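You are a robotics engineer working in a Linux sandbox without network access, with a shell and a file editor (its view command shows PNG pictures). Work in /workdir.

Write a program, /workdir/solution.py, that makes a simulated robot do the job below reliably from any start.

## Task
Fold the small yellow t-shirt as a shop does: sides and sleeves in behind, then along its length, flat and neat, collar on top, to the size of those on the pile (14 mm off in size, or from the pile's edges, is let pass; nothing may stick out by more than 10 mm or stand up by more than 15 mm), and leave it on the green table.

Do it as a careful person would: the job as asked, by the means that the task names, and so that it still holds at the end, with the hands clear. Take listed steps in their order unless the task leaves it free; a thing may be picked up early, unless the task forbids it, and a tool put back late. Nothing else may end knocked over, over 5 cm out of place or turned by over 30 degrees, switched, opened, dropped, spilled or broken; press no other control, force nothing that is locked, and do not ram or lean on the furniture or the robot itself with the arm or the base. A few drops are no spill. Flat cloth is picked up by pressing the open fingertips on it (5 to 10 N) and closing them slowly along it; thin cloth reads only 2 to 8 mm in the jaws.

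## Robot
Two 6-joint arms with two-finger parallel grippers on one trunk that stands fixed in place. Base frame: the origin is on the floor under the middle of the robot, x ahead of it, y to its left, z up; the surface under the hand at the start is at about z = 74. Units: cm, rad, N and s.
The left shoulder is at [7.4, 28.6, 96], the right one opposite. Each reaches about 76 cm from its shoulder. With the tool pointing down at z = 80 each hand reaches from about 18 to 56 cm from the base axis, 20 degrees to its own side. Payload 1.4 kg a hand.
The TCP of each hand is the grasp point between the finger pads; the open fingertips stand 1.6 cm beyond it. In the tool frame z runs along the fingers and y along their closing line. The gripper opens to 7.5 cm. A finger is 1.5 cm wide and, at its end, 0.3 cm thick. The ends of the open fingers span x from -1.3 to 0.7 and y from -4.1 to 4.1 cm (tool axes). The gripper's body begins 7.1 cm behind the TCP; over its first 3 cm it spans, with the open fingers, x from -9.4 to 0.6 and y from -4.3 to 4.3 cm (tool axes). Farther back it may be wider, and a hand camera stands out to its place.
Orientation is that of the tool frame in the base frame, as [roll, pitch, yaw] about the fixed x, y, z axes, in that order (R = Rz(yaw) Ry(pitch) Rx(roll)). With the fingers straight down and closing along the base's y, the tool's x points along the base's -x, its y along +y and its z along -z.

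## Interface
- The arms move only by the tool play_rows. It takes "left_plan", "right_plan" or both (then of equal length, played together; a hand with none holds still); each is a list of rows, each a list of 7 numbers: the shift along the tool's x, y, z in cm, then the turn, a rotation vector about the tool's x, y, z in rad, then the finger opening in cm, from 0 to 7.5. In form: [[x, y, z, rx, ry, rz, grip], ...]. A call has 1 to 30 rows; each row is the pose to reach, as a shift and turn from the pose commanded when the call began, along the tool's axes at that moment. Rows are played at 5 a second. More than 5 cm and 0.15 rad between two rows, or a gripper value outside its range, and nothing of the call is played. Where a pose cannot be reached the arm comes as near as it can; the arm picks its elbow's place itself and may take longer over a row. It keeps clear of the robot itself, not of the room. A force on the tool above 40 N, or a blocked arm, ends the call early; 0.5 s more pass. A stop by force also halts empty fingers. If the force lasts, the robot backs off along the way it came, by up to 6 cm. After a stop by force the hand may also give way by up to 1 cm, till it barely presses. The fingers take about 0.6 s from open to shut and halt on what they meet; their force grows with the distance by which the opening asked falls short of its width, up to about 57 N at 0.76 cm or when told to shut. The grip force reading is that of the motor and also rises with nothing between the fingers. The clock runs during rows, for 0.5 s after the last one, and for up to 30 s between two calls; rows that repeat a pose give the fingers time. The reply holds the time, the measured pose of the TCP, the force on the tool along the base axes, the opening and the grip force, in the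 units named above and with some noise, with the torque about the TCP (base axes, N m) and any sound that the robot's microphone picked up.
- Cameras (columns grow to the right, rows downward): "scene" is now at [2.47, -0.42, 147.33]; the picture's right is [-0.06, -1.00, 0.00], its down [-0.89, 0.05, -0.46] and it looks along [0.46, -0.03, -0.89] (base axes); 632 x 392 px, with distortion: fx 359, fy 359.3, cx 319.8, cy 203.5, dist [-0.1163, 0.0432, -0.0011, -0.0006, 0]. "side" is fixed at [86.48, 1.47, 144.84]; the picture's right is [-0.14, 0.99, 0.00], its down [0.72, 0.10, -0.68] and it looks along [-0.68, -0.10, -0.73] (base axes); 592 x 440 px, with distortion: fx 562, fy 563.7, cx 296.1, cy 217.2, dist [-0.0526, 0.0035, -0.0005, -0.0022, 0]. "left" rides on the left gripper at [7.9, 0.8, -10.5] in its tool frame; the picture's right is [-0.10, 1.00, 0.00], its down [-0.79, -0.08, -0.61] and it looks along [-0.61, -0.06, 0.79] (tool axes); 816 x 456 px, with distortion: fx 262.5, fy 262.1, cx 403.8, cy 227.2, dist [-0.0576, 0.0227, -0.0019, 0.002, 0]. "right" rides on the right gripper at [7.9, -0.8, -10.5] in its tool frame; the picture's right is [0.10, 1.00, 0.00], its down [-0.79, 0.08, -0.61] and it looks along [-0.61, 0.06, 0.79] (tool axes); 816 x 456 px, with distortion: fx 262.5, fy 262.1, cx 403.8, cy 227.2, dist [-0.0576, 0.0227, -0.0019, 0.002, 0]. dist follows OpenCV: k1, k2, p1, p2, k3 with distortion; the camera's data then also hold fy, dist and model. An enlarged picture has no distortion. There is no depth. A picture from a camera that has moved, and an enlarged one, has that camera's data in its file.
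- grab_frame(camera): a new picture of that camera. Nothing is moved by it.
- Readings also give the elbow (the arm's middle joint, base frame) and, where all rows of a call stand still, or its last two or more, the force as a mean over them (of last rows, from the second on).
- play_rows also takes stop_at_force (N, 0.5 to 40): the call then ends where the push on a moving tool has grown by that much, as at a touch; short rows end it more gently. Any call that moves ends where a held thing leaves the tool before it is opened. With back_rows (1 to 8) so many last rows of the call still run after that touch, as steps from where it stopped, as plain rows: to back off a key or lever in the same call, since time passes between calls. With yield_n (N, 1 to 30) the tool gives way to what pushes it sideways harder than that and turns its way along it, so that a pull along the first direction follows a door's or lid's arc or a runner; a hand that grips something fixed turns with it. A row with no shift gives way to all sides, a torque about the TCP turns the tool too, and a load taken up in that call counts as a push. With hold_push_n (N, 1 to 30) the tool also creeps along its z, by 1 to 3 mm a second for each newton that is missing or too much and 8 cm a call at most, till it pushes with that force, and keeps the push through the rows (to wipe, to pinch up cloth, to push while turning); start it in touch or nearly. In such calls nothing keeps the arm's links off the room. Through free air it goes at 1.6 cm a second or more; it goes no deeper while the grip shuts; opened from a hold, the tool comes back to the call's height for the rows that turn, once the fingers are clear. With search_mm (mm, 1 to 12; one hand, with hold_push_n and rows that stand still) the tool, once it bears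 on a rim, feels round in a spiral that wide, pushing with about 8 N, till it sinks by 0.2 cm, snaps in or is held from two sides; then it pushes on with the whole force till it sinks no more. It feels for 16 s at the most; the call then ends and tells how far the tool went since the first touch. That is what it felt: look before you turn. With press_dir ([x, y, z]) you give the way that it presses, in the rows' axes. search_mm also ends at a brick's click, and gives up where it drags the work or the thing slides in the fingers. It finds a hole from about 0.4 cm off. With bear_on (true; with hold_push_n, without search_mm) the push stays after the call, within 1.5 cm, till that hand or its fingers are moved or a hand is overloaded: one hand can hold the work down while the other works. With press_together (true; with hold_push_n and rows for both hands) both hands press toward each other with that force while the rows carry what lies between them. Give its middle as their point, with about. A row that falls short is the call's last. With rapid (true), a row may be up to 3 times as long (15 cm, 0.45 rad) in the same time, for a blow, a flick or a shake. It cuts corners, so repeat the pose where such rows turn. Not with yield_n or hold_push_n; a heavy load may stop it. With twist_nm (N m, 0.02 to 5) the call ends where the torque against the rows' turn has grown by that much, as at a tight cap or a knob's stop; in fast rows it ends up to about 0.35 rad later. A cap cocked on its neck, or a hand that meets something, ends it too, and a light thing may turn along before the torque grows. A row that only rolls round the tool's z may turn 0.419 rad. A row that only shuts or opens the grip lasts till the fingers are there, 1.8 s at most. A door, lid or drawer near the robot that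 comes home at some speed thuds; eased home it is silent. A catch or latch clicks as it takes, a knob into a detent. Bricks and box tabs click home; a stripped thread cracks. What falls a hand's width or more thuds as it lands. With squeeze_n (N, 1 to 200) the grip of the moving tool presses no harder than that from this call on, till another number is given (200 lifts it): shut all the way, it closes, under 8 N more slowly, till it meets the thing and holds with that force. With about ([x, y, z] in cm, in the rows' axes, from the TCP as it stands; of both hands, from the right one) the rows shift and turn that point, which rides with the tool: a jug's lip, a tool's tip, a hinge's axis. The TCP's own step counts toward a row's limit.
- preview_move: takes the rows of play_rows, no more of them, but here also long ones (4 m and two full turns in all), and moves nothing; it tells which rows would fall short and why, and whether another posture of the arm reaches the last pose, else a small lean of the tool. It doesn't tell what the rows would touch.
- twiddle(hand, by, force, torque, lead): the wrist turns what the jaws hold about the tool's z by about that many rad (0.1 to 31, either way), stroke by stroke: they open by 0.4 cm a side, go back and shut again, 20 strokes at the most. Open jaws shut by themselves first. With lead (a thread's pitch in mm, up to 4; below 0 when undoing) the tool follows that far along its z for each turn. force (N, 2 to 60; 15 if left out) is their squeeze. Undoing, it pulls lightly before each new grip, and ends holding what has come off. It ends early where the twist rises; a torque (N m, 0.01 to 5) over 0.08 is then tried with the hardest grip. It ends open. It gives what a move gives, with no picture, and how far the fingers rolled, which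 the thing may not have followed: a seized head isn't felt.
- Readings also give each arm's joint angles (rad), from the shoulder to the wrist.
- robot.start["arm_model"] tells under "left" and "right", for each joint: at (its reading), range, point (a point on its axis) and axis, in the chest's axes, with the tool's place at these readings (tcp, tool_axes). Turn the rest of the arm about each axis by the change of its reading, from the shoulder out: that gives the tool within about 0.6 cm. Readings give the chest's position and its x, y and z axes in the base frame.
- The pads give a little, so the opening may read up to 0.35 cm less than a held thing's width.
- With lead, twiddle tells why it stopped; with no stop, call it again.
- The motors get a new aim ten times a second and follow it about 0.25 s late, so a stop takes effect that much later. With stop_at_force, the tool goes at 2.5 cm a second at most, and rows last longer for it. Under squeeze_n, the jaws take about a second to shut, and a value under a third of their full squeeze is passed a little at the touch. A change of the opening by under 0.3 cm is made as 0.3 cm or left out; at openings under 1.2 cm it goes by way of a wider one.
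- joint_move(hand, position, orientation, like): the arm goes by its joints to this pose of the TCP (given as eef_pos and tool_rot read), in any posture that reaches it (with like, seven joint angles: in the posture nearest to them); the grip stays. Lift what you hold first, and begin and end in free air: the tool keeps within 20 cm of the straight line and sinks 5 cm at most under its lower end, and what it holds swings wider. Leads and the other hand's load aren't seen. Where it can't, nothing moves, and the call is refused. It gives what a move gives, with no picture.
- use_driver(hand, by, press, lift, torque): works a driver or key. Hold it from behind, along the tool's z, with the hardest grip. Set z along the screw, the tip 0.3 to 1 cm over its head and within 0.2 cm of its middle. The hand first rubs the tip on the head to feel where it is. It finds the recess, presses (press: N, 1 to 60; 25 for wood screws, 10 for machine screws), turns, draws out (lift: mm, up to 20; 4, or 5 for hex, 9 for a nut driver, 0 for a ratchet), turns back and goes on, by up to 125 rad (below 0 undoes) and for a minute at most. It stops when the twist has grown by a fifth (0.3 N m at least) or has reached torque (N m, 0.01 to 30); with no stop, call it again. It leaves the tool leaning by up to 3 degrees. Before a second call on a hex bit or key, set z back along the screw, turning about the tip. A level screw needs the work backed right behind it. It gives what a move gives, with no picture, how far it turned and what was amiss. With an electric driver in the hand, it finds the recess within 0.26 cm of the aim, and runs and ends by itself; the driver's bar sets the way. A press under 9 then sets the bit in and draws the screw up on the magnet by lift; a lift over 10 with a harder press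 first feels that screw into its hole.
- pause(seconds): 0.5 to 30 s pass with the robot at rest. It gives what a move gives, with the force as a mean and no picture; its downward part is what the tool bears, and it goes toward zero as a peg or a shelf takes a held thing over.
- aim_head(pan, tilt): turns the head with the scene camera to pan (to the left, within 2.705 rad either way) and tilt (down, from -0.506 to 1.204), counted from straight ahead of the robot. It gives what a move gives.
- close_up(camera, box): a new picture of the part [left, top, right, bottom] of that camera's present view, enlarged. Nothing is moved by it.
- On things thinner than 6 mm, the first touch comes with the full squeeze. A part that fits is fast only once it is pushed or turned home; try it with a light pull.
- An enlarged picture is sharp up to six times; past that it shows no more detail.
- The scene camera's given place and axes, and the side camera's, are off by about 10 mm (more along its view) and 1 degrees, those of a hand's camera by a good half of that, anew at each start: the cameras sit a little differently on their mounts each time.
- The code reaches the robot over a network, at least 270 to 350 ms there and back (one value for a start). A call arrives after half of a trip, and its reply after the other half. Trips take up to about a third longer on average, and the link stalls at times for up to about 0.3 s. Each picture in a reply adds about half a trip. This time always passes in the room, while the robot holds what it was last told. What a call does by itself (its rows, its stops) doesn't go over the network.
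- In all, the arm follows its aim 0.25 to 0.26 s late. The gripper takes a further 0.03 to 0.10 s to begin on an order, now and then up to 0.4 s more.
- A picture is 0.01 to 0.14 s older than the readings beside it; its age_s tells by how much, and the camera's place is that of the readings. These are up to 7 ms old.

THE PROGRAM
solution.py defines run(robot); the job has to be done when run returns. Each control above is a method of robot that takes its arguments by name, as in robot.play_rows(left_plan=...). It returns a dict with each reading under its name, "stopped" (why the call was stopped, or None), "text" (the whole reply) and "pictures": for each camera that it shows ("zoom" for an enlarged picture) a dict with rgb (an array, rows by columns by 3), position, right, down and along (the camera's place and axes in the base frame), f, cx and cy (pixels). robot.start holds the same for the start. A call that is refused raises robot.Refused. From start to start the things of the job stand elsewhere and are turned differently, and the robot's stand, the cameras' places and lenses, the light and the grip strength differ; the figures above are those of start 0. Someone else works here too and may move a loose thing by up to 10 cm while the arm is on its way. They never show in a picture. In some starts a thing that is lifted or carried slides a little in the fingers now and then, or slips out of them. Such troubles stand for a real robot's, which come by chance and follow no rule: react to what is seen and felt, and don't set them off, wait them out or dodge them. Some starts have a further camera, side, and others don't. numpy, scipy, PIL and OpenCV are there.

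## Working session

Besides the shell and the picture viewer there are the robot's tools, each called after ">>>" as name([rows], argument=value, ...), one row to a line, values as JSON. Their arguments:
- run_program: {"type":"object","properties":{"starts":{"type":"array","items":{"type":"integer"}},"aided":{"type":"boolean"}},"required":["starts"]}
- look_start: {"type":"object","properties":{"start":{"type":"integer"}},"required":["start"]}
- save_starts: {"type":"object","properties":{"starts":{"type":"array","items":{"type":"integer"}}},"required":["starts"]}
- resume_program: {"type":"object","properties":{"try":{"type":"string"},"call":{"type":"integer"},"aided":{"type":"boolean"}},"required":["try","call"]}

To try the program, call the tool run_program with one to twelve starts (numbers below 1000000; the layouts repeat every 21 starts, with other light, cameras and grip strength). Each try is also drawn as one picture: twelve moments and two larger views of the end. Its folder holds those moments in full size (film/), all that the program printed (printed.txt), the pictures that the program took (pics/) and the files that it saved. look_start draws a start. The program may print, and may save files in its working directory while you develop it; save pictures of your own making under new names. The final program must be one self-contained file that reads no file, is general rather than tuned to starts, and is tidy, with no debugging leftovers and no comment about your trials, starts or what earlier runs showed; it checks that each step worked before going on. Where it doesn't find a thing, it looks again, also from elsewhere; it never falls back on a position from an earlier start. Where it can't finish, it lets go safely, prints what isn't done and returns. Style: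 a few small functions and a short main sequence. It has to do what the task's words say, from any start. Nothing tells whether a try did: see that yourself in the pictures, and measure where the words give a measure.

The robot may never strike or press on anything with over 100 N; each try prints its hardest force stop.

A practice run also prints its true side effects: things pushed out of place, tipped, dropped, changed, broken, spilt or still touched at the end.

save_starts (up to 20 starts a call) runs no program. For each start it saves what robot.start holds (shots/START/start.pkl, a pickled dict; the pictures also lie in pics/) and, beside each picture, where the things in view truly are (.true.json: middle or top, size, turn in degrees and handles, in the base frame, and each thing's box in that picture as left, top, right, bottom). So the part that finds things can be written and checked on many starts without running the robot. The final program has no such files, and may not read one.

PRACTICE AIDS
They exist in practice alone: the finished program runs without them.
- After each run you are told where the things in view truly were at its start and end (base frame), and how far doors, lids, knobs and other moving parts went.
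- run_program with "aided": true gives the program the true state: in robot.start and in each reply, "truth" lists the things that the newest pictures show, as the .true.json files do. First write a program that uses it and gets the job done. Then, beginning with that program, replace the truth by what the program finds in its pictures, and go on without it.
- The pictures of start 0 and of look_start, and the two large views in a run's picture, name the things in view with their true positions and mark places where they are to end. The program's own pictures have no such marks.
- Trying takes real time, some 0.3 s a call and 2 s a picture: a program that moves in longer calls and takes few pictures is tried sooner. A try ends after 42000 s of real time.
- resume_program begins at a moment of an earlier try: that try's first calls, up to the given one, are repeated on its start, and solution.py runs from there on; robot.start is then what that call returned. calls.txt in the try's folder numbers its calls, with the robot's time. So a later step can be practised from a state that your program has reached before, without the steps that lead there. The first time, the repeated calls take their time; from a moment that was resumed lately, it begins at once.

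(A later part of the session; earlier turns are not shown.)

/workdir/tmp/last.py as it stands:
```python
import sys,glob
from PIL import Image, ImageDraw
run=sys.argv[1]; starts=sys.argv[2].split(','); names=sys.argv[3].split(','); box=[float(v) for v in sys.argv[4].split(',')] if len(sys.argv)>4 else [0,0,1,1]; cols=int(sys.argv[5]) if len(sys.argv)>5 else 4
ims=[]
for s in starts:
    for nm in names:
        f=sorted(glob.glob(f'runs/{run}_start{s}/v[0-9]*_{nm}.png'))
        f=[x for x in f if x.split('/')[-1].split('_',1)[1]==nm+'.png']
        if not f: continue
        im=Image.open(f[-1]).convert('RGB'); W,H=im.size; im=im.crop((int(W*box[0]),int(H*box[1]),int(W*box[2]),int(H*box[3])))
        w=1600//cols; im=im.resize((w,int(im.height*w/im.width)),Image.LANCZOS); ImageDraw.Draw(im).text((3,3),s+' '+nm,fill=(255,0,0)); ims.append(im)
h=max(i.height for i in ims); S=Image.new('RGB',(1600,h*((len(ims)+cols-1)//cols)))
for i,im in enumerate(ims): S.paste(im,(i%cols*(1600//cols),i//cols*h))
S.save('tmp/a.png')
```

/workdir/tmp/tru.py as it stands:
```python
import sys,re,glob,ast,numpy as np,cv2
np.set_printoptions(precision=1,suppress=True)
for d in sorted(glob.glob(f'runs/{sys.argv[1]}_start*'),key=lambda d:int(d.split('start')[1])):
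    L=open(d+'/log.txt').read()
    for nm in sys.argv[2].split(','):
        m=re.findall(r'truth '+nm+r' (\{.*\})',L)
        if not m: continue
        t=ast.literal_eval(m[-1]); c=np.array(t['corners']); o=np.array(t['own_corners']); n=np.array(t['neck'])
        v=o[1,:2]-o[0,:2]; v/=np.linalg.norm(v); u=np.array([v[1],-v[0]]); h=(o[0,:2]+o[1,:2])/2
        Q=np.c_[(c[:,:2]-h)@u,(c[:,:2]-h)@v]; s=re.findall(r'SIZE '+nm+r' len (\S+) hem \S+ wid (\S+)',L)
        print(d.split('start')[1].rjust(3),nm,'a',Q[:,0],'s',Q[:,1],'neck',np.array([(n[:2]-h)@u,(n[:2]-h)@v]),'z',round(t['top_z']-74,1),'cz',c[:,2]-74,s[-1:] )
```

>>> run_program(starts=[1,0,5,3,15,7,6,13,19,17,10,11], aided=true)

```text
start 1: the program ran to its end; ended at 242 s after 150 calls; force stops 0; side effects: none; picture: runs/018_start1/film.png
truly, at the start (base frame, cm): green table top [59.0, -30.0, 74.0], turned -90.0 degrees; small yellow t-shirt middle [46.5, -22.3, 74.2], its own corners (two of the hem, then the upper outer ends) [[30.6, -38.5, 74.2], [26.4, -11.9, 74.5], [51.8, -0.3, 74.3], [58.4, -41.6, 74.3]], the middle of its top edge [62.3, -19.8, 74.2], 100% lying open
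truly, at the end (base frame, cm): green table top [59.0, -30.0, 74.0], turned -90.0 degrees; small yellow t-shirt middle [44.3, 0.3, 74.8], its own corners (two of the hem, then the upper outer ends) [[27.8, -8.0, 74.7], [26.3, 1.8, 74.7], [54.1, -1.3, 76.3], [54.0, 3.8, 75.0]], the middle of its top edge [59.9, 1.4, 74.2], 52% lying open; folded teal t-shirt middle [48.2, -60.0, 77.0], turned -94.0 degrees; folded white t-shirt middle [49.0, -61.3, 75.0], turned -96.0 degrees
Looking again: the shirt is not where it was seen.
Looking again: the shirt is not where it was seen.
Looking again: the shirt is not where it was seen.
Looking again: the shirt is not where it was seen.
Looking again: the shirt is not where it was seen.
Looking again: the shirt is not where it was seen.
Looking again: the shirt is not where it was seen.
Looking again: the shirt is not where it was seen.
Looking again: the shirt is not where it was seen.
Not done: the folds did not succeed.

start 0: the program ran to its end; ended at 202 s after 140 calls; force stops 0; side effects: none; picture: runs/018_start0/film.png
truly, at the start (base frame, cm): green table top [64.0, -30.0, 74.0], turned -90.0 degrees; small yellow t-shirt middle [52.1, -21.9, 74.2], its own corners (two of the hem, then the upper outer ends) [[35.4, -37.2, 74.2], [32.5, -10.4, 74.5], [58.6, -0.2, 74.3], [63.0, -41.7, 74.3]], the middle of its top edge [68.1, -20.2, 74.2], 100% lying open; folded teal t-shirt middle [41.4, -57.4, 77.0], turned -83.0 degrees; folded white t-shirt middle [42.6, -57.6, 75.0], turned -85.0 degrees
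truly, at the end (base frame, cm): green table top [64.0, -30.0, 74.0], turned -90.0 degrees; small yellow t-shirt middle [48.5, -0.7, 74.7], its own corners (two of the hem, then the upper outer ends) [[33.5, -12.8, 75.5], [31.0, -0.5, 75.0], [57.5, -1.9, 76.2], [55.9, 4.8, 74.8]], the middle of its top edge [63.8, 1.1, 74.2], 55% lying open; folded teal t-shirt middle [41.4, -57.4, 77.0], turned -83.0 degrees; folded white t-shirt middle [42.6, -57.6, 75.0], turned -85.0 degrees
Not done: the shirt is folded, but to 28.2 x 18.8 cm, not to the size of the pile.

start 5: the program ran to its end; ended at 14 s after 13 calls; force stops 0; side effects: none; picture: runs/018_start5/film.png
truly, at the start (base frame, cm): green table top [69.0, -30.0, 74.0], turned -90.0 degrees; small yellow t-shirt middle [57.2, -22.2, 74.2], its own corners (two of the hem, then the upper outer ends) [[40.0, -37.0, 74.2], [38.0, -10.1, 74.5], [64.3, -0.7, 74.3], [67.5, -42.4, 74.3]], the middle of its top edge [73.2, -21.0, 74.2], 100% lying open
truly, at the end (base frame, cm): green table top [69.0, -30.0, 74.0], turned -90.0 degrees; small yellow t-shirt middle [57.2, -22.2, 74.2], its own corners (two of the hem, then the upper outer ends) [[40.0, -37.0, 74.2], [38.0, -10.1, 74.5], [64.3, -0.7, 74.3], [67.5, -42.4, 74.3]], the middle of its top edge [73.2, -21.0, 74.2], 100% lying open; folded teal t-shirt middle [49.2, -58.6, 77.0], turned -105.0 degrees; folded white t-shirt middle [49.7, -60.4, 75.0], turned -107.0 degrees
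Not done: no flat yellow t-shirt is to be seen.

start 3: the program ran to its end; ended at 332 s after 209 calls; force stops 0; side effects: none; picture: runs/018_start3/film.png
truly, at the start (base frame, cm): green table top [64.0, -20.0, 74.0], turned -90.0 degrees; small yellow t-shirt middle [52.7, -7.8, 74.2], its own corners (two of the hem, then the upper outer ends) [[33.0, -19.0, 74.2], [36.2, 7.7, 74.5], [63.9, 11.9, 74.3], [58.9, -29.7, 74.3]], the middle of its top edge [68.6, -9.8, 74.2], 100% lying open
truly, at the end (base frame, cm): green table top [64.0, -20.0, 74.0], turned -90.0 degrees; small yellow t-shirt middle [43.0, -0.1, 75.2], its own corners (two of the hem, then the upper outer ends) [[32.4, -6.0, 74.7], [34.6, 13.0, 74.3], [45.0, -2.2, 74.5], [41.9, 3.1, 75.3]], the middle of its top edge [35.7, -0.6, 74.6], 36% lying open; folded teal t-shirt middle [50.2, -47.1, 77.0], turned -120.0 degrees; folded white t-shirt middle [50.5, -48.2, 75.0], turned -123.0 degrees
Looking again: the fingers caught no cloth.
Not done: the shirt is folded, but to 17.7 x 21.4 cm, not to the size of the pile.

start 15: the program ran to its end; ended at 271 s after 174 calls; force stops 0; side effects: none; picture: runs/018_start15/film.png
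truly, at the start (base frame, cm): green table top [59.0, -20.0, 74.0], turned -90.0 degrees; small yellow t-shirt middle [45.2, -10.2, 74.2], its own corners (two of the hem, then the upper outer ends) [[28.9, -25.9, 74.2], [25.4, 0.8, 74.5], [51.1, 11.7, 74.3], [56.6, -29.7, 74.3]], the middle of its top edge [61.1, -8.1, 74.2], 100% lying open; folded teal t-shirt middle [38.4, -41.5, 77.0], turned -92.0 degrees; folded white t-shirt middle [39.2, -42.6, 75.0], turned -94.0 degrees
truly, at the end (base frame, cm): green table top [59.0, -20.0, 74.0], turned -90.0 degrees; small yellow t-shirt middle [48.0, -0.4, 74.7], its own corners (two of the hem, then the upper outer ends) [[31.2, -7.7, 74.7], [30.1, 2.9, 74.7], [57.1, -4.3, 75.9], [56.6, 4.8, 75.2]], the middle of its top edge [63.8, 0.1, 74.2], 52% lying open; folded teal t-shirt middle [38.4, -41.5, 77.0], turned -92.0 degrees; folded white t-shirt middle [39.2, -42.6, 75.0], turned -94.0 degrees
Looking again: the shirt is not where it was seen.
Looking again: the shirt is not where it was seen.
Looking again: the shirt is not where it was seen.
Looking again: the shirt is not where it was seen.
Looking again: the shirt is not where it was seen.
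Looking again: the shirt is not where it was seen.
Looking again: the shirt is not where it was seen.
Looking again: the shirt is not where it was seen.
Not done: the folds did not succeed.

start 7: the program ran to its end; ended at 236 s after 155 calls; force stops 0; side effects: none; picture: runs/018_start7/film.png
truly, at the start (base frame, cm): green table top [64.0, -20.0, 74.0], turned -90.0 degrees; small yellow t-shirt middle [51.5, -11.9, 74.2], its own corners (two of the hem, then the upper outer ends) [[33.7, -25.9, 74.2], [32.8, 1.0, 74.5], [59.6, 9.3, 74.3], [60.9, -32.5, 74.3]], the middle of its top edge [67.5, -11.4, 74.2], 100% lying open
truly, at the end (base frame, cm): green table top [64.0, -20.0, 74.0], turned -90.0 degrees; small yellow t-shirt middle [44.4, 1.9, 75.3], its own corners (two of the hem, then the upper outer ends) [[34.8, -2.7, 74.7], [35.2, 4.3, 74.9], [42.1, 0.6, 74.4], [43.5, 5.6, 75.4]], the middle of its top edge [37.2, 2.4, 74.7], 29% lying open; folded teal t-shirt middle [46.0, -50.9, 77.0], turned -116.0 degrees; folded white t-shirt middle [46.3, -52.2, 75.0], turned -118.0 degrees
Folded to 17.2 x 16.4 cm.

start 6: the program ran to its end; ended at 321 s after 205 calls; force stops 0; side effects: none; picture: runs/018_start6/film.png
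truly, at the start (base frame, cm): green table top [69.0, -30.0, 74.0], turned -90.0 degrees; small yellow t-shirt middle [57.9, -21.1, 74.2], its own corners (two of the hem, then the upper outer ends) [[43.3, -38.4, 74.2], [37.2, -12.2, 74.5], [61.7, 1.2, 74.3], [71.3, -39.5, 74.3]], the middle of its top edge [73.6, -17.4, 74.2], 100% lying open; folded teal t-shirt middle [48.0, -54.6, 77.0], turned -101.0 degrees; folded white t-shirt middle [48.6, -56.3, 75.0], turned -104.0 degrees
truly, at the end (base frame, cm): green table top [69.0, -30.0, 74.0], turned -90.0 degrees; small yellow t-shirt middle [55.0, 2.0, 75.3], its own corners (two of the hem, then the upper outer ends) [[43.1, -2.9, 75.5], [41.8, 3.9, 75.7], [58.7, 1.6, 74.5], [55.6, 6.8, 75.8]], the middle of its top edge [50.5, 3.0, 75.0], 34% lying open; folded teal t-shirt middle [48.0, -54.6, 77.0], turned -101.0 degrees; folded white t-shirt middle [48.6, -56.3, 75.0], turned -104.0 degrees
Looking again: the fingers caught no cloth.
Looking again: the cloth slipped from the fingers.
Not done: the shirt is folded, but to 21.1 x 17.2 cm, not to the size of the pile.

start 13: the program ran to its end; ended at 261 s after 169 calls; force stops 0; side effects: none; picture: runs/018_start13/film.png
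truly, at the start (base frame, cm): green table top [64.0, -20.0, 74.0], turned -90.0 degrees; small yellow t-shirt middle [54.9, -9.4, 74.2], its own corners (two of the hem, then the upper outer ends) [[35.6, -21.4, 74.2], [37.8, 5.4, 74.5], [65.2, 10.7, 74.3], [62.0, -31.0, 74.3]], the middle of its top edge [70.9, -10.7, 74.2], 100% lying open
truly, at the end (base frame, cm): green table top [64.0, -20.0, 74.0], turned -90.0 degrees; small yellow t-shirt middle [46.3, 0.3, 75.2], its own corners (two of the hem, then the upper outer ends) [[36.4, -5.0, 74.9], [37.5, 5.6, 75.4], [44.5, -2.6, 74.5], [46.0, 4.3, 75.3]], the middle of its top edge [38.7, 0.7, 74.6], 31% lying open; folded teal t-shirt middle [55.6, -51.1, 77.0], turned -79.0 degrees
Folded to 17.2 x 17.5 cm.

start 19: the program ran to its end; ended at 223 s after 153 calls; force stops 0; side effects: none; picture: runs/018_start19/film.png
truly, at the start (base frame, cm): green table top [59.0, -20.0, 74.0], turned -90.0 degrees; small yellow t-shirt middle [46.1, -10.9, 74.2], its own corners (two of the hem, then the upper outer ends) [[27.8, -24.3, 74.2], [27.9, 2.6, 74.5], [54.9, 10.0, 74.3], [54.8, -31.8, 74.3]], the middle of its top edge [62.1, -11.0, 74.2], 100% lying open; folded teal t-shirt middle [45.8, -46.3, 77.0], turned -70.0 degrees; folded white t-shirt middle [46.9, -46.2, 75.0], turned -73.0 degrees
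truly, at the end (base frame, cm): green table top [59.0, -20.0, 74.0], turned -90.0 degrees; small yellow t-shirt middle [45.4, -0.4, 75.3], its own corners (two of the hem, then the upper outer ends) [[36.3, -5.4, 74.7], [36.1, 3.6, 74.8], [45.2, -0.5, 74.5], [43.5, 1.6, 75.4]], the middle of its top edge [37.6, -0.9, 75.0], 28% lying open; folded teal t-shirt middle [45.8, -46.3, 77.0], turned -70.0 degrees; folded white t-shirt middle [46.9, -46.2, 75.0], turned -73.0 degrees
Folded to 16.8 x 16.7 cm.

start 17: the program ran to its end; ended at 278 s after 181 calls; force stops 0; side effects: none; picture: runs/018_start17/film.png
truly, at the start (base frame, cm): green table top [64.0, -20.0, 74.0], turned -90.0 degrees; small yellow t-shirt middle [56.2, -8.6, 74.2], its own corners (two of the hem, then the upper outer ends) [[37.4, -21.3, 74.2], [38.6, 5.6, 74.5], [65.8, 11.9, 74.3], [64.0, -29.9, 74.3]], the middle of its top edge [72.2, -9.3, 74.2], 100% lying open; folded teal t-shirt middle [42.1, -50.4, 77.0], turned -87.0 degrees
truly, at the end (base frame, cm): green table top [64.0, -20.0, 74.0], turned -90.0 degrees; small yellow t-shirt middle [56.3, -2.0, 75.2], its own corners (two of the hem, then the upper outer ends) [[45.7, -5.5, 74.9], [46.6, 3.4, 74.7], [58.1, -3.7, 74.8], [56.2, 3.0, 75.4]], the middle of its top edge [49.8, -1.0, 74.8], 28% lying open; folded teal t-shirt middle [42.1, -50.4, 77.0], turned -87.0 degrees; folded white t-shirt middle [43.1, -51.1, 75.0], turned -90.0 degrees
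Not done: the shirt is folded, but to 17.7 x 14.8 cm, not to the size of the pile.

start 10: the program ran to its end; ended at 248 s after 164 calls; force stops 0; side effects: none; picture: runs/018_start10/film.png
truly, at the start (base frame, cm): green table top [69.0, -25.0, 74.0], turned -90.0 degrees; small yellow t-shirt middle [60.0, -14.9, 74.2], its own corners (two of the hem, then the upper outer ends) [[41.0, -27.3, 74.2], [42.6, -0.4, 74.5], [70.0, 5.4, 74.3], [67.4, -36.3, 74.3]], the middle of its top edge [76.0, -15.9, 74.2], 100% lying open; folded teal t-shirt middle [51.1, -51.1, 77.0], turned -101.0 degrees; folded white t-shirt middle [51.8, -52.8, 75.0], turned -104.0 degrees
truly, at the end (base frame, cm): green table top [69.0, -25.0, 74.0], turned -90.0 degrees; small yellow t-shirt middle [46.1, 1.9, 75.3], its own corners (two of the hem, then the upper outer ends) [[37.2, -0.9, 75.5], [36.8, 3.5, 74.8], [46.6, 0.9, 74.5], [44.0, 4.3, 75.8]], the middle of its top edge [38.8, 2.3, 75.0], 30% lying open; folded teal t-shirt middle [51.1, -51.1, 77.0], turned -101.0 degrees; folded white t-shirt middle [51.8, -52.8, 75.0], turned -104.0 degrees
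Folded to 17.5 x 17.1 cm.

start 11: the program ran to its end; ended at 53 s after 37 calls; force stops 0; side effects: none; picture: runs/018_start11/film.png
truly, at the start (base frame, cm): green table top [69.0, -30.0, 74.0], turned -90.0 degrees; small yellow t-shirt middle [55.9, -21.4, 74.2], its own corners (two of the hem, then the upper outer ends) [[40.6, -38.1, 74.2], [35.5, -11.7, 74.5], [60.6, 0.8, 74.3], [68.5, -40.3, 74.3]], the middle of its top edge [71.7, -18.4, 74.2], 100% lying open; folded teal t-shirt middle [47.9, -51.8, 77.0], turned -85.0 degrees; folded white t-shirt middle [49.1, -52.3, 75.0], turned -87.0 degrees
truly, at the end (base frame, cm): green table top [69.0, -30.0, 74.0], turned -90.0 degrees; small yellow t-shirt middle [54.6, -16.9, 74.5], its own corners (two of the hem, then the upper outer ends) [[43.8, -33.1, 74.2], [35.9, -7.7, 74.2], [62.2, 2.6, 74.2], [60.6, -36.0, 74.3]], the middle of its top edge [69.8, -16.1, 74.2], 89% lying open; folded teal t-shirt middle [47.9, -51.8, 77.0], turned -85.0 degrees; folded white t-shirt middle [49.1, -52.3, 75.0], turned -87.0 degrees
Not done: the shirt no longer lies in a shape that can be folded.
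```

```bash
cd /workdir; for s in 1 0 5 3 15 7 6 13 19 17 10 11; do echo "== $s $(grep -E 'VAR' runs/018_start$s/log.txt | cut -c5-50)"; grep -E 'SURVEY|calib|LOOK|UPSET|!|TRY [12]|HEM' runs/018_start$s/log.txt | sed -E 's/ +/ /g; s/LOOK/L/; s/the shirt is not where it was seen/notseen/' | cut -c1-90 | uniq | tr '\n' '|' | cut -c1-900; echo; done
```

```text
== 1 {'aside': 0, 'apex': 8, 'gain': 0, 'pat': [(15
SURVEY 1.0 0| calib [ 0.97 -0.22 -1.27] [0.74 0.55 0.85] 1.0 edge 26.7|L 0 1.0 [ 30.25 -26.26 0.17]|L 0 0.97 [ 29.1 -22.73 0.07]|L 1 1.0 [ 29.32 -23.01 0.07]|L 1 1.0 [ 28.79 -29.33 0.09]|L 2 1.0 [ 29.08 -29.2 0.1 ]|L 2 0.89 [28.13 -2.93 0.15]| ! ['right hand out of reach, approached as far as the arm can: row 14 (row 14: joint 6 at|UPSET notseen|L 2 0.89 [28.13 -2.93 0.15]| ! ['right hand out of reach, approached as far as the arm can: row 14 (row 14: joint 6 at|UPSET notseen|L 2 0.89 [28.13 -2.93 0.15]| ! ['right hand out of reach, approached as far as the arm can: row 14 (row 14: joint 6 at|UPSET notseen|L 2 0.89 [28.14 -2.93 0.15]| ! ['right hand out of reach, approached as far as the arm can: row 14 (row 14: joint 6 at|UPSET notseen|L 2 0.9 [28.13 -2.93 0.15]| ! ['right hand out of reach, approached as far as the arm can: row 14 (row 14: joint 6 at|UPSET notseen|L 2 0.89 [28.15 -2.93

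== 0 {'aside': 0.7, 'apex': 10, 'gain': 0, 'pat': [
SURVEY 1.0 0| calib [-0.18 0.04 0.22] [ 0.56 -1.14 0.34] 1.0 edge 28.1|L 0 1.0 [ 32.4 -24.2 0.11]|L 0 0.59 [ 29.37 -21.78 0.02]| TRY 1 ['right']|L 1 0.82 [ 30.6 -23.37 0.04]|L 1 0.71 [ 30.08 -29.47 0.08]|L 2 0.74 [ 30.41 -27.28 0.02]|L 3 0.36 [43.31 -0.23 0.03]|L 2 0.4 [30.32 -4.5 0.25]|

== 5 {'aside': 0, 'apex': 12, 'gain': 0, 'pat': [(3
SURVEY 0.61 0|SURVEY 0.53 0|SURVEY 0.61 0|SURVEY 0.52 0|

== 3 {'aside': 0.7, 'apex': 8, 'gain': 0, 'pat': [(
SURVEY 1.0 0| calib [ 0.49 -0.05 -0.66] [ 0.01 0.33 -0.01] 1.0 edge 31.3|L 0 1.0 [36.14 -5.74 -0.1 ]|L 0 1.0 [33.25 -8.16 -0.18]|L 0 0.9 [32.85 -8.38 -0.16]|L 1 0.96 [32.91 -8.59 -0.16]|L 1 0.42 [ 32.19 -24.22 -0.03]|L 2 0.37 [ 34.24 -21.56 -0.11]|L 2 0.73 [25.58 -1.27 0.02]| TRY 1 ['left']| TRY 2 ['left']|UPSET the fingers caught no cloth|L 2 0.53 [29.38 -7.87 0.23]|L 2 0.61 [27.87 1.18 0.04]| HEM [36.62 -0.65 -0.01] short -1.6 [-2.65 0.94] [-2.74 1.25]|L 3 0.5 [34.26 -0.12 0.01]|L 3 0.5 [34.16 -0.25 0. ]|

== 15 {'aside': 0, 'apex': 10, 'gain': 0, 'pat': [(1
SURVEY 1.0 0| calib [-0.26 -0. 0.33] [ 0.7 -1.27 0.2 ] 1.0 edge 23.0|L 0 1.0 [ 25.07 -13.52 0.14]|L 0 0.99 [24.93 -9.29 0.04]|L 0 0.99 [25.09 -9.39 0.03]|L 1 1.0 [25.26 -9.71 0.02]|L 1 0.92 [ 24.6 -22.79 0.03]|L 2 1.0 [ 24.98 -22.83 0.08]|L 2 0.95 [28.11 -2.75 0.09]| ! ['right hand out of reach, approached as far as the arm can: row 14 (row 14: joint 6 at|UPSET notseen|L 2 0.96 [28.1 -2.75 0.09]| ! ['right hand out of reach, approached as far as the arm can: row 14 (row 14: joint 6 at|UPSET notseen|L 2 0.96 [28.1 -2.74 0.09]| ! ['right hand out of reach, approached as far as the arm can: row 14 (row 14: joint 6 at|UPSET notseen|L 2 0.95 [28.11 -2.75 0.09]| ! ['right hand out of reach, approached as far as the arm can: row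 14 (row 14: joint 6 at|UPSET notseen|L 2 0.95 [28.1 -2.74 0.09]| ! ['right hand out of reach, approached as far as the arm can: row 14 (row 14: joint 6 at|UPSET notseen

== 7 {'aside': 0.7, 'apex': 12, 'gain': 0, 'pat': [
SURVEY 1.0 0| calib [-0.06 -0.01 0.09] [ 0.42 -0.03 0.14] 1.0 edge 30.8|L 0 1.0 [ 34.36 -13.57 0.04]|L 0 1.0 [ 32.62 -16.03 -0.01]|L 1 1.0 [ 32.78 -16.11 -0.01]|L 1 0.93 [ 32.72 -28.23 0.01]|L 2 1.0 [ 33.08 -28.26 0.04]|L 2 1.0 [26.04 0.19 0.03]| HEM [36.04 1.52 -0.05] short -1.0 [-2.46 -0.21] [-1.95 0.59]|L 3 0.75 [35.72 1.96 -0.03]|L 3 0.72 [35.73 1.89 -0.03]|

== 6 {'aside': 0, 'apex': 8, 'gain': 1.2, 'pat': [(
SURVEY 1.0 0| calib [-1.25 0.16 1.23] [ 0.36 -1.05 -0.34] 1.0 edge 32.4|L 0 1.0 [ 37.98 -25.96 0.21]|L 0 0.92 [ 34.67 -22.02 0.07]|L 1 1.0 [ 35.1 -22.78 0.06]|L 1 0.98 [ 34.29 -28.96 0.07]|L 2 1.0 [ 35.15 -27.68 0.07]|L 2 1.0 [27.05 -0.05 0.04]| TRY 1 ['left']| TRY 2 ['left']|UPSET the fingers caught no cloth|L 2 1.0 [29.72 -1.03 0.07]|L 2 1.0 [27.21 0.04 0.01]| HEM [37.05 -0.16 0.03] short -2.0 [-2.99 -0.98] [-3.08 -0.3 ]| ! ['stopped in row 4 (right hand): the held thing left the tool; the commanded pose is no|UPSET the cloth slipped from the fingers|L 2 0.64 [23.09 -1.65 0.11]|L 3 0.57 [40.99 -0.68 0.16]|L 3 0.57 [40.98 -0.75 0.17]|

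== 13 {'aside': 0.7, 'apex': 10, 'gain': 1.2, 'pat':
SURVEY 1.0 0| calib [-0.55 0.11 0.75] [-0.44 -0.2 -0.1 ] 1.0 edge 30.4|L 0 1.0 [37.48 -7.69 -0.07]|L 0 1.0 [ 32.02 -13.87 -0.07]|L 1 1.0 [ 32.12 -14.3 -0.07]|L 1 0.91 [ 32.06 -27.12 -0.04]|L 2 1.0 [ 32.38 -27.06 -0.01]|L 2 1.0 [26.26 0.1 0.01]| TRY 1 ['left', 'right']| HEM [37.43 0.43 -0.02] short -2.4 [-3.62 -0.35] [-3.32 0.64]|L 3 0.92 [37.35 0.61 -0. ]|L 3 0.86 [37.31 0.57 0. ]|

== 19 {'aside': 0, 'apex': 12, 'gain': 1.2, 'pat': [
SURVEY 1.0 0| calib [-0.03 0.04 0.05] [-0.85 -0.15 -0.27] 1.0 edge 24.8|L 0 1.0 [ 27.83 -10.33 -0.02]|L 0 1.0 [26.87 -9.93 -0.01]|L 1 1.0 [ 27.08 -10.4 -0.03]|L 1 0.95 [ 25.91 -24.29 0.01]|L 2 1.0 [ 26.3 -24.21 0.04]|L 2 0.96 [28.63 -2.27 0.06]| HEM [36.39 0.29 -0.03] short -1.4 [-2.21 0.14] [-1.86 0.83]|L 3 0.69 [36.28 0.04 -0.05]|L 3 0.65 [36.28 0.01 -0.04]|

== 17 {'aside': 0.7, 'apex': 8, 'gain': 1.2, 'pat': 
SURVEY 1.0 0| calib [-0.54 0.08 0.8 ] [-1.16 -0.49 -0.42] 1.0 edge 30.0|L 0 1.0 [38.56 -4.93 -0.04]|L 0 1.0 [ 31.99 -10.45 -0.12]|L 0 0.99 [ 31.57 -10.68 -0.1 ]|L 1 1.0 [ 31.99 -11.03 -0.1 ]|L 1 0.88 [ 31.47 -24.82 -0.07]|L 2 0.87 [ 32.17 -24.49 -0.02]|L 2 0.79 [27.25 -0.73 -0.03]| HEM [36.17 -1.71 0.04] short -1.2 [-2.07 0.22] [-2.2 0.65]|L 2 0.61 [17.79 -3.33 0.08]|L 3 0.46 [46.09 0.28 -0.05]|L 3 0.49 [47.06 0.2 -0.02]|

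== 10 {'aside': 0, 'apex': 10, 'gain': 1.2, 'pat': [
SURVEY 0.77 0| calib [ 2.2 -0.71 -2.24] [0.26 0.02 0.15] 1.0 edge 36.6|L 0 1.0 [ 43.95 -15.13 -0.07]|L 0 1.0 [ 38.58 -17.38 -0.04]|L 1 0.89 [ 39.16 -19.27 -0.02]|L 1 0.71 [ 38.26 -27.91 -0.02]|L 2 0.84 [ 39.59 -27.45 0.02]|L 2 0.88 [27.67 -0.06 0.02]| HEM [39.88 -0.02 0.04] short -1.2 [-1.95 -1.82] [-2.56 -0.36]|L 3 0.8 [38.48 0.6 0.03]|L 3 0.82 [38.45 0.41 0.04]|

== 11 {'aside': 0.7, 'apex': 12, 'gain': 1.2, 'pat':
SURVEY 0.87 0| calib [-1.41 0.21 1.31] [-0.22 -1.27 -1.05] 1.0 edge 33.5|L 0 1.0 [ 37.03 -24.86 0.18]|L 0 0.44 [ 36.46 -20.99 0.1 ]|L 1 0.29 [ 36.42 -20.93 0.1 ]|L 1 0.3 [ 36.43 -20.92 0.1 ]|L 1 0.3 [ 36.42 -20.93 0.1 ]|
```

```bash
cd /workdir; python3 tmp/last.py 018 1,0,3,15,7,6,13,19,17,10,11 F1,H0,H1,S0,S1,E0 0.08,0.08,0.92,0.92 8; ls runs/018_start0 runs/018_start5 runs/018_start5/pics
```

```text
runs/018_start0:
E.pkl
P.pkl
calls.txt
film
film.png
log.txt
pics
printed.txt
solution.py
v01_F0.png
v02_F1.png
v03_H0.png
v04_H0_side.png
v05_H1.png
v06_S0.png
v07_S0_side.png
v08_E0.png
v09_E.png
v10_E_side.png
v11_S1.png
v12_P.png
v13_P_side.png

runs/018_start5:
calls.txt
film
film.png
log.txt
pics
printed.txt
solution.py

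runs/018_start5/pics:
000_left.json
000_left.png
000_right.json
000_right.png
000_scene.json
000_scene.png
000_side.json
000_side.png
003_scene.json
003_scene.png
004_zoom.json
004_zoom.png
006_scene.json
006_scene.png
007_zoom.json
007_zoom.png
009_scene.json
009_scene.png
010_zoom.json
010_zoom.png
012_scene.json
012_scene.png
013_zoom.json
013_zoom.png
```

View /workdir/tmp/a.png

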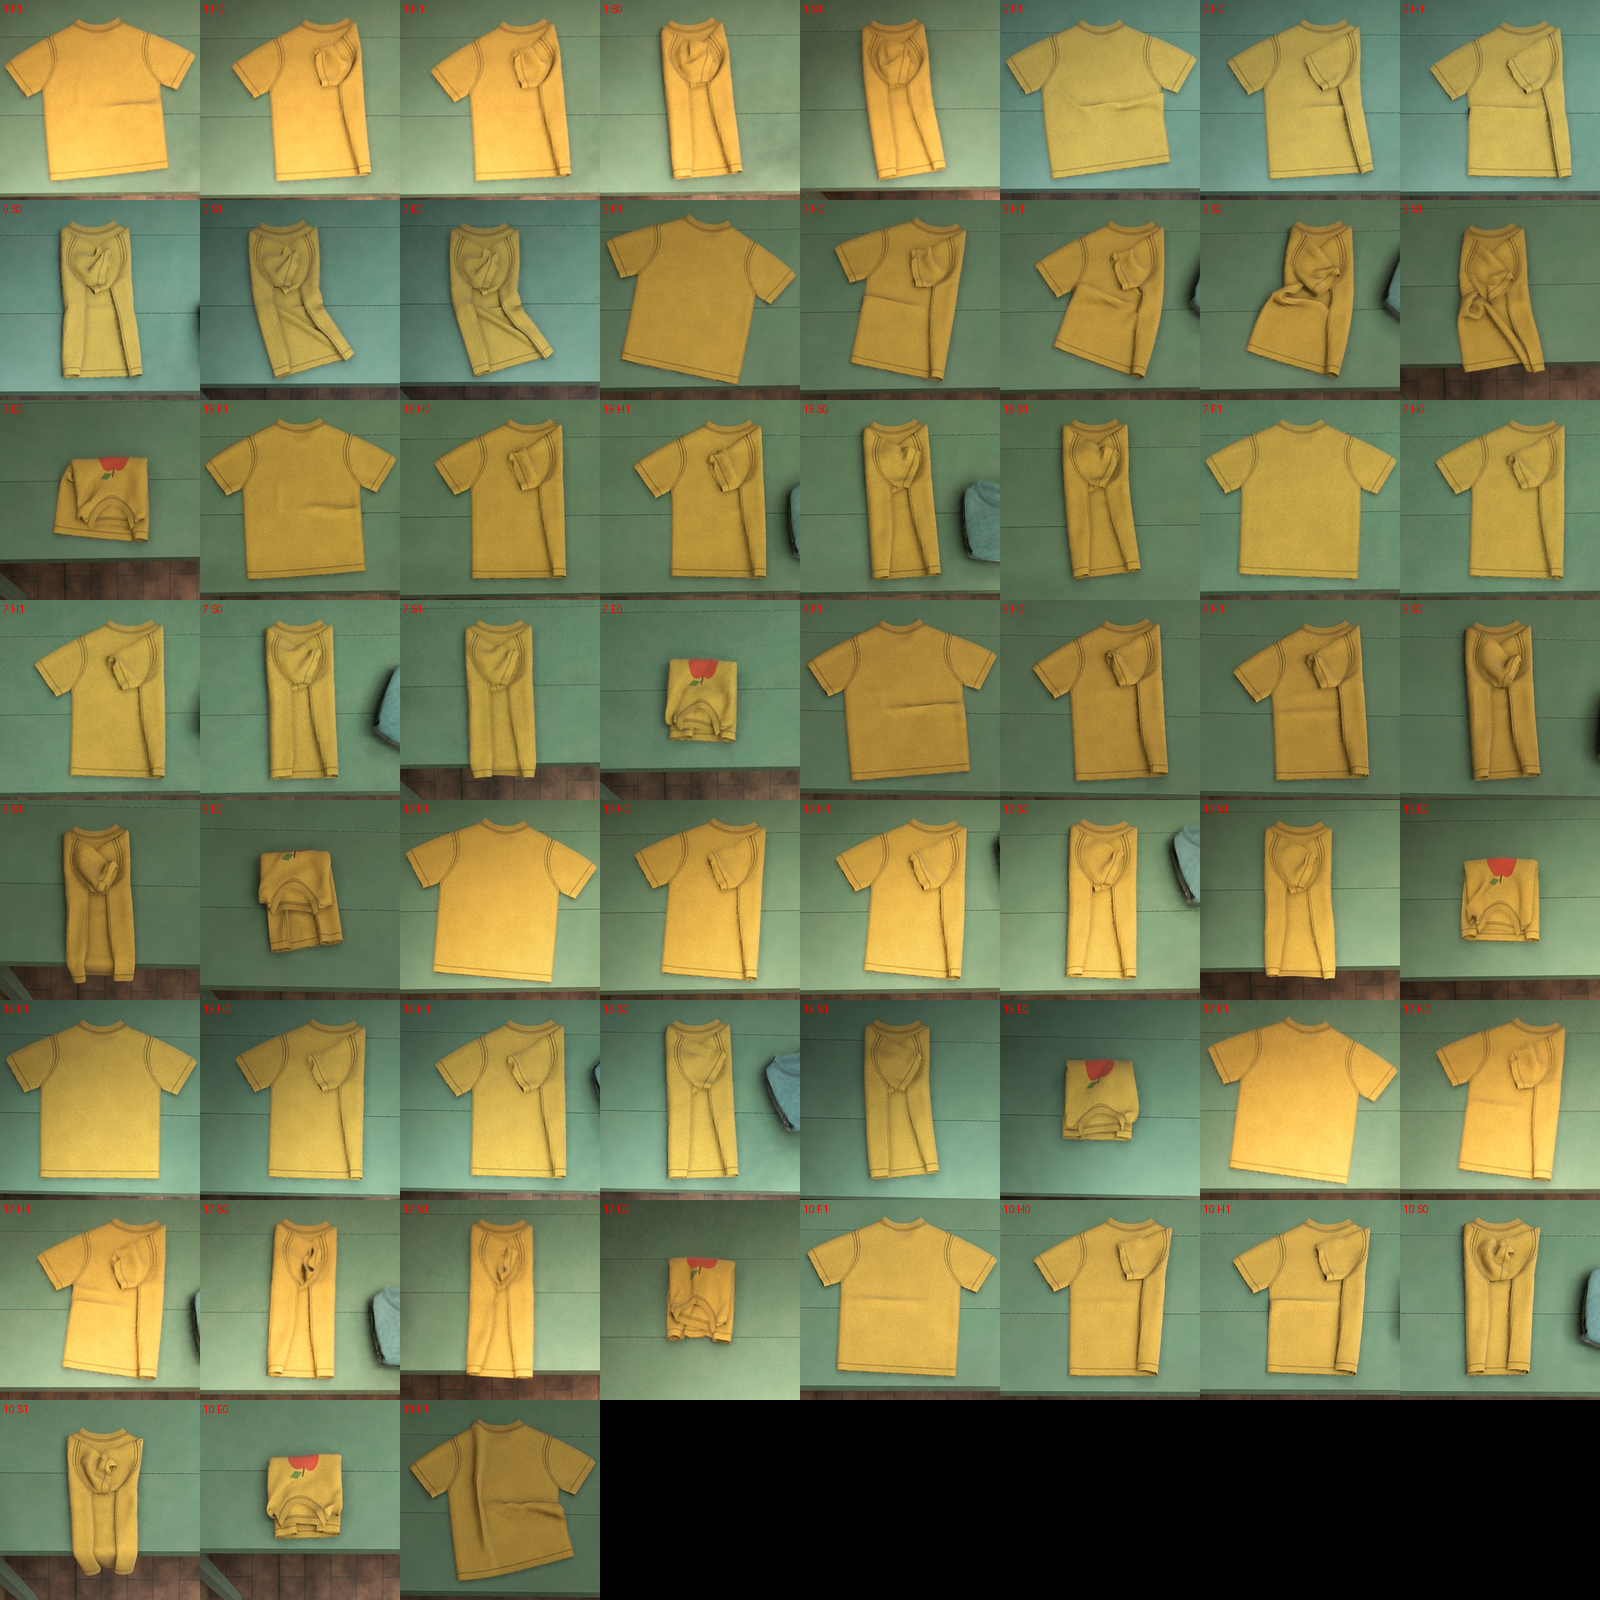

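```bash
cd /workdir; for s in 1 15 7 6 13 19 17 10; do echo "== $s"; awk '/FOLD /{printf "\n %s %s:",$1,$2} /HELD [-0-9]/{printf " (%s %s z%s %s)",$2,$3,$5,$7} /PICK [0-9]/{printf " pick %s %s",$2,$3} /AT S[01]/{f=2; printf "\n  %s",$2; next} f>0&&/prof/{sub(/ *prof/,""); printf "%s",$0; f--} /CORNERS|LAND|HELDEND|SIZE/{gsub(/ +/," "); gsub(/np.float64|left|right/,""); gsub(/\.[0-9][0-9][0-9]+/,"&#"); printf "\n %s",$0}' runs/018_start$s/log.txt | sed -E "s/(\.[0-9]{2})[0-9]+#/\1/g; s/['(){}:]//g" | tail -n +2; echo; done | cut -c1-175; python3 tmp/tru.py 018 E,P | cut -c1-120
```

```text
== 1
 FOLD -1 pick 25.71 19.43 0.3 2.63 z4.7 10.71 1.7 2.19 z4.5 8.95 2.45 1.94 z4.5 7.86
 FOLD 1 pick 25.13 19.37 0.26 2.56 z5.3 9.83 1.41 2.17 z5.1 8.54 1.85 1.91 z5.2 7.66
  S0 [7.7 7.7 7.6 7.5 7.5 7.5 7.5 7.2] [7.7 7.7 7.6 7.5 7.5 7.6 7.5 7.3]
  S1 [7.7 7.6 7.4 7.1 7.1 7.4 7.7 7.6] [7.5 7.6 7.6 7.6 7.6 7.5 7.2 6.7]
== 15
 FOLD -1 pick 26.11 18.94 0.44 2.5 z4.7 13.73 1.61 1.9 z4.5 13.74 2.98 1.17 z4.6 13.73 4.46 0.82 z4.6 13.72 5.79 0.37 z4.1 13.72 7.03 -0.07 z4.5 13.73
 FOLD -1 pick 26.28 19.19 0.21 2.5 z4.7 9.65 1.17 2.04 z4.5 8.33 1.53 1.95 z4.5 7.58
 FOLD 1 pick 25.21 19.15 0.24 2.67 z5.3 10.4 1.68 2.25 z5.1 8.65 2.33 2.2 z5.3 7.57
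  S0 [7.5 7.6 7.5 7.4 7.3 7.3 7.4 7.4] [7.6 7.5 7.5 7.4 7.4 7.5 7.4 7.2]
  S1 [7.7 7.5 7.2 7.  7.  7.1 7.5 7.8] [7.4 7.6 7.6 7.6 7.6 7.5 7.3 6.9]
== 7
 FOLD -1 pick 26.15 19.57 0.36 2.65 z4.7 9.38 1.33 2.26 z4.5 8.21 1.71 2.1 z4.5 7.33
 FOLD 1 pick 25.38 19.39 0.21 2.67 z5.4 10.05 1.63 2.26 z5.2 8.67 2.15 2.0 z5.2 7.69
  S0 [7.5 7.5 7.5 7.4 7.4 7.4 7.5 7.6] [7.5 7.4 7.4 7.3 7.3 7.5 7.6 7.5]
  S1 [7.5 7.4 7.4 7.4 7.3 7.2 7.4 7.5] [0.  7.4 7.4 7.3 7.3 7.5 7.6 7.5]
  CORNERS [34.43 6.93] [34.48 -6.88] PICK [32.48 5.57] [32.41 -5.24]
  LAND 3.5 None [3.66 0.06] [ 3.6 -0.05] [8.58 8.55]
  LAND 1.3 [17.47 17.82] [ 1.63 -0.13] [1.53 0.14] [4.92 4.95]
  LAND 0 [16.86 17.01] [0.23 0.05] [0.16 0.16] [2.69 2.7 ]
  HELDEND  16.74,  16.95
  SIZE E len 17.1 hem 0 wid 15.9  17.19,  17.03
  SIZE P len 17.2 hem 0 wid 16.4  17.20,  17.20
== 6
 FOLD -1 pick 25.64 19.22 0.94 2.41 z5.0 9.81 1.8 2.06 z4.2 8.6 2.41 1.86 z4.6 7.44
 FOLD 1 pick 25.11 19.22 0.11 2.63 z5.0 10.37 1.53 2.17 z5.2 8.49 1.96 2.03 z5.2 7.58
  S0 [7.5 7.4 7.4 7.3 7.3 7.3 7.5 7.6] [7.4 7.4 7.5 7.4 7.5 7.5 7.5 7.3]
  S1 [0.  7.6 7.7 7.6 7.5 7.3 7.4 7.4] [0.  7.9 7.7 7.4 7.3 7.5 7.6 7.5]
  CORNERS [34.25 6.95] [34.44 -7.05] PICK [33.05 5.22] [33.03 -5.54]
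  SIZE E len 21.1 hem 0 wid 17.2  21.15,  19.87
  SIZE P len 21.1 hem 0 wid 17.2  21.18,  19.87
== 13
 FOLD -1 pick 25.95 19.48 0.27 2.53 z4.6 9.32 1.23 2.15 z4.4 7.78
 FOLD 1 pick 25.34 19.23 0.21 2.7 z5.3 10.46 1.68 2.2 z5.2 8.72 2.24 2.02 z5.2 7.75
  S0 [7.7 7.7 7.7 7.6 7.5 7.5 7.6 7.6] [7.7 7.7 7.6 7.5 7.5 7.6 7.6 7.5]
  S1 [8.1 8.1 7.9 7.7 7.3 7.3 7.5 7.5] [7.7 7.7 7.7 7.5 7.5 7.6 7.6 7.5]
  CORNERS [34.5 6.87] [34.33 -6.97] PICK [33.12 5.51] [32.93 -5.2 ]
  LAND 3.5 None [3.6 0.43] [3.55 0.56] [7.14 7.11]
  LAND 1.3 [17.15 17.97] [ 1.67 -0.09] [1.46 0.08] [4.91 4.44]
  LAND 0 [16.81 17.16] [ 0.04 -0.07] [0.06 0.05] [2.9 2.88]
  HELDEND  16.74,  17.02
  SIZE E len 17.2 hem 0 wid 17.3  17.14,  17.30
  SIZE P len 17.2 hem 0 wid 17.5  17.13,  17.28
== 19
 FOLD -1 pick 25.88 19.15 0.28 2.57 z4.5 9.86 1.34 2.03 z4.5 8.24 1.68 2.0 z4.4 7.72
 FOLD 1 pick 25.52 19.04 0.18 2.55 z5.2 10.5 1.63 2.22 z5.2 8.71 2.22 1.93 z5.2 7.83
  S0 [7.7 7.6 7.5 7.4 7.4 7.3 7.3 7.3] [7.8 7.6 7.5 7.3 7.4 7.4 7.4 7.3]
  S1 [7.8 7.6 7.3 7.1 7.  7.1 7.5 7.7] [7.5 7.6 7.7 7.6 7.5 7.4 7.2 6.8]
  CORNERS [34.05 6.38] [33.49 -7.06] PICK [32.98 4.43] [32.31 -5.47]
  LAND 3.5 None [ 3.75 -0.07] [ 3.47 -0.11] [8.59 8.59]
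  LAND 1.3 [17.02 16.82] [ 1.61 -0.14] [1.63 0.32] [4.93 5.02]
  LAND 0 [16. 16.66] [ 0.21 -0.1 ] [-0.07 0.25] [2.87 2.72]
  HELDEND  15.97,  16.61
  SIZE E len 16.8 hem 0 wid 16.7  16.45,  16.86
  SIZE P len 16.8 hem 0 wid 16.7  16.42,  16.95
== 17
 FOLD -1 pick 26.08 19.14 0.16 2.36 z4.7 8.09 0.5 2.43 z4.4 7.64
 FOLD 1 pick 25.63 18.83 0.14 2.46 z5.1 10.47 1.49 2.08 z5.1 8.5 1.97 1.89 z5.1 8.18 2.25 1.75 z5.3 7.59
  S0 [7.5 7.5 7.4 7.4 7.4 7.4 7.6 7.6] [7.2 7.2 7.2 7.  6.9 6.7 6.6 6.5]
  S1 [7.2 7.1 7.1 7.  6.9 6.6 6.6 6.4] [7.6 7.5 7.4 7.3 7.4 7.4 7.4 7.5]
  CORNERS [34.66 6.9 ] [34.32 -6.18] PICK [32.13 5.52] [31.91 -4.49]
  LAND 3.5 [18.02 18.29] [ 3.72 -0.23] [3.68 0.07] [5.76 5.79]
  LAND 1.3 [17.47 17.19] [ 1.4 -0.01] [ 1.31 -0.02] [3.99 3.98]
  LAND 0 [17.19 16.93] [ 0.79 -0.08] [ 0.6 -0.06] [2.92 3.09]
  HELDEND  17.01,  16.87
  SIZE E len 17.1 hem 0 wid 14.8  17.13,  16.98
  SIZE P len 17.7 hem 0 wid 14.8  17.41,  17.21
== 10
 FOLD -1 pick 26.57 19.28 0.62 2.68 z4.7 6.3
 FOLD 1 pick 24.4 18.73 0.06 2.33 z5.3 9.52 0.98 1.86 z5.2 8.56 1.56 1.92 z5.3 7.3
  S0 [6.6 6.8 7.1 7.4 7.8 8.  8.6 9.2] [7.5 7.6 7.6 7.5 7.6 7.6 7.8 7.7]
  S1 [0.  7.4 7.5 7.5 7.6 7.6 8.3 8.9] [0.  0.  7.2 7.3 7.4 7.7 7.8 7.9]
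  CORNERS [34.44 7.22] [33.32 -8.7 ] PICK [33.29 5.38] [31.79 -6.52]
  LAND 3.5 None [3.67 0.12] [ 3.37 -0.19] [7.19 7.02]
  LAND 1.3 [17.07 17.86] [1.59 0. ] [1.59 0.28] [4.45 4.76]
  LAND 0 [16.97 17.47] [ 0.78 -0.03] [ 0.7 -0.13] [3.26 2.76]
  HELDEND  16.89,  17.15
  SIZE E len 17.5 hem 0 wid 16.9  17.00,  17.56
  SIZE P len 17.5 hem 0 wid 17.1  17.11,  17.53
  0 E a [32.1 -0.4  1.3 32. ] s [ 8.4  9.8 -8.5 -3.8] neck [31.7  1.1] z 2.9 cz [1.3 0.4 0.8 0.2] [('29.3', '22.6')]
  0 P a [32.7 -0.4  1.3 33.1] s [ 9.   9.7 -8.6 -3.5] neck [32.5  1.3] z 2.9 cz [0.9 0.4 0.8 0.2] [('28.3', '18.8')]
  3 E a [ 0.   0.2 17.5 15.7] s [  9.6 -11.7  -9.7   6.8] neck [ 3.  -3.5] z 4.0 cz [0.2 1.  1.6 1.4] [('17.7', '21.3')]
  3 P a [-0.   0.1 17.4 15.6] s [  9.6 -11.9  -9.9   6.6] neck [ 2.7 -3.8] z 3.9 cz [0.3 1.  1.7 1.5] [('17.7', '21.4')]
  6 E a [20.5  0.2 -0.  18.9] s [ 6.2  7.4 -8.6 -8.9] neck [8.3 0.9] z 4.0 cz [2.3 1.  0.2 1. ] [('21.1', '17.2')]
  6 P a [20.6  0.2 -0.1 18.9] s [ 6.1  7.4 -8.5 -8.9] neck [8.4 0.9] z 4.0 cz [2.3 1.  0.2 1. ] [('21.1', '17.2')]
  7 E a [-0.4 -0.1 16.1 16.3] s [ 8.7 -6.  -5.4  9. ] neck [2.2 2.4] z 4.1 cz [0.2 1.2 1.5 1. ] [('17.1', '15.9')]
  7 P a [-0.2 -0.2 16.4 16.6] s [ 8.8 -6.  -5.4  8.9] neck [2.1 1.7] z 3.4 cz [0.2 1.1 2.2 1.6] [('17.2', '16.4')]
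 10 E a [16.7 -0.  -1.  15.6] s [ 6.   7.2 -7.2 -9.4] neck [1.9 0.7] z 3.6 cz [1.6 0.4 1.4 2. ] [('17.5', '16.9')]
 10 P a [16.8 -0.3 -0.8 15.9] s [ 6.6  7.2 -7.3 -8.8] neck [1.9 0.8] z 3.5 cz [1.6 0.8 1.2 2.1] [('17.5', '17.1')]
 13 E a [-0.2  0.3 16.5 15.9] s [ 8.8 -8.3 -7.2  8.9] neck [2.3 0.8] z 3.9 cz [1.2 1.1 2.1 1.1] [('17.2', '17.3')]
 13 P a [-0.7  0.4 16.6 15.4] s [ 8.8 -8.4 -6.6  9.4] neck [1.7 0.6] z 3.5 cz [1.2 1.1 2.1 1.1] [('17.2', '17.5')]
 17 E a [-0.7  0.3 17.2 16.3] s [ 5.8 -8.1 -6.9  7.5] neck [2.8 0.5] z 4.4 cz [1.2 0.8 0.7 1.3] [('17.1', '14.8')]
 17 P a [17.  -0.8  0.5 18. ] s [ 7.8  6.1 -8.2 -6.3] neck [3.6 0.4] z 4.0 cz [1.  0.3 0.9 1.1] [('17.7', '14.8')]
 19 E a [16.3  0.2 -0.2 16.4] s [ 7.5  8.6 -6.6 -7. ] neck [1.3 0.1] z 4.1 cz [1.8 0.9 0.2 1.2] [('16.8', '16.7')]
 19 P a [16.6  0.2 -0.2 16.6] s [ 7.5  8.6 -6.6 -7. ] neck [ 1.4 -0. ] z 3.9 cz [1.2 0.9 0.2 1. ] [('16.8', '16.7')]
```

```bash
cd /workdir; python3 tmp/last.py 018 7,13,19,10 gth3,held,E,E_side,P 0.05,0.05,0.95,0.95 5; grep -h '!' runs/018_start1/log.txt | head -1; grep -B3 -A6 -m1 '!' runs/018_start1/log.txt | cut -c1-140
```

```text
      ! ['right hand out of reach, approached as far as the arm can: row 14 (row 14: joint 6 at its end (1 is at the shoulder); short by 1.3 cm and 0.087 rad)']
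   prof [7.5 7.6 7.6 7.6 7.6 7.5 7.2 6.7]
[140s/1316] fold_length l tip [35.9 16.  90.2] F [1.6, 0.2, 0.3] w 5.82
[140s/1316] fold_length r tip [ 29.7  -33.23  90.34] F [0.2, -1.3, 0.0] w 4.06
      ! ['right hand out of reach, approached as far as the arm can: row 14 (row 14: joint 6 at its end (1 is at the shoulder); short by 1.3
   sight left  at [35.66 14.84 90.56] off [ 1.49 -0.4  -0.21] turn [1.4 4.5 0.6] q 0.99 n 420
   sight right  at [ 29.7  -33.23  90.34] off [ 1.89 -1.17 -0.12] turn [ 1.9 -2.2 -2.2] q 0.0 n 0
UPSET the shirt is not where it was seen
[143s/1326] let_go l tip [35.74 14.92 97.72] F [0.1, 0.3, -1.3] w 5.82
[143s/1326] let_go r tip [ 29.68 -33.2   97.96] F [0.8, -0.1, -0.1] w 4.06
[146s/1334] park l tip [30.54 23.6  96.16] F [0.9, -0.4, 1.4] w 5.82
```

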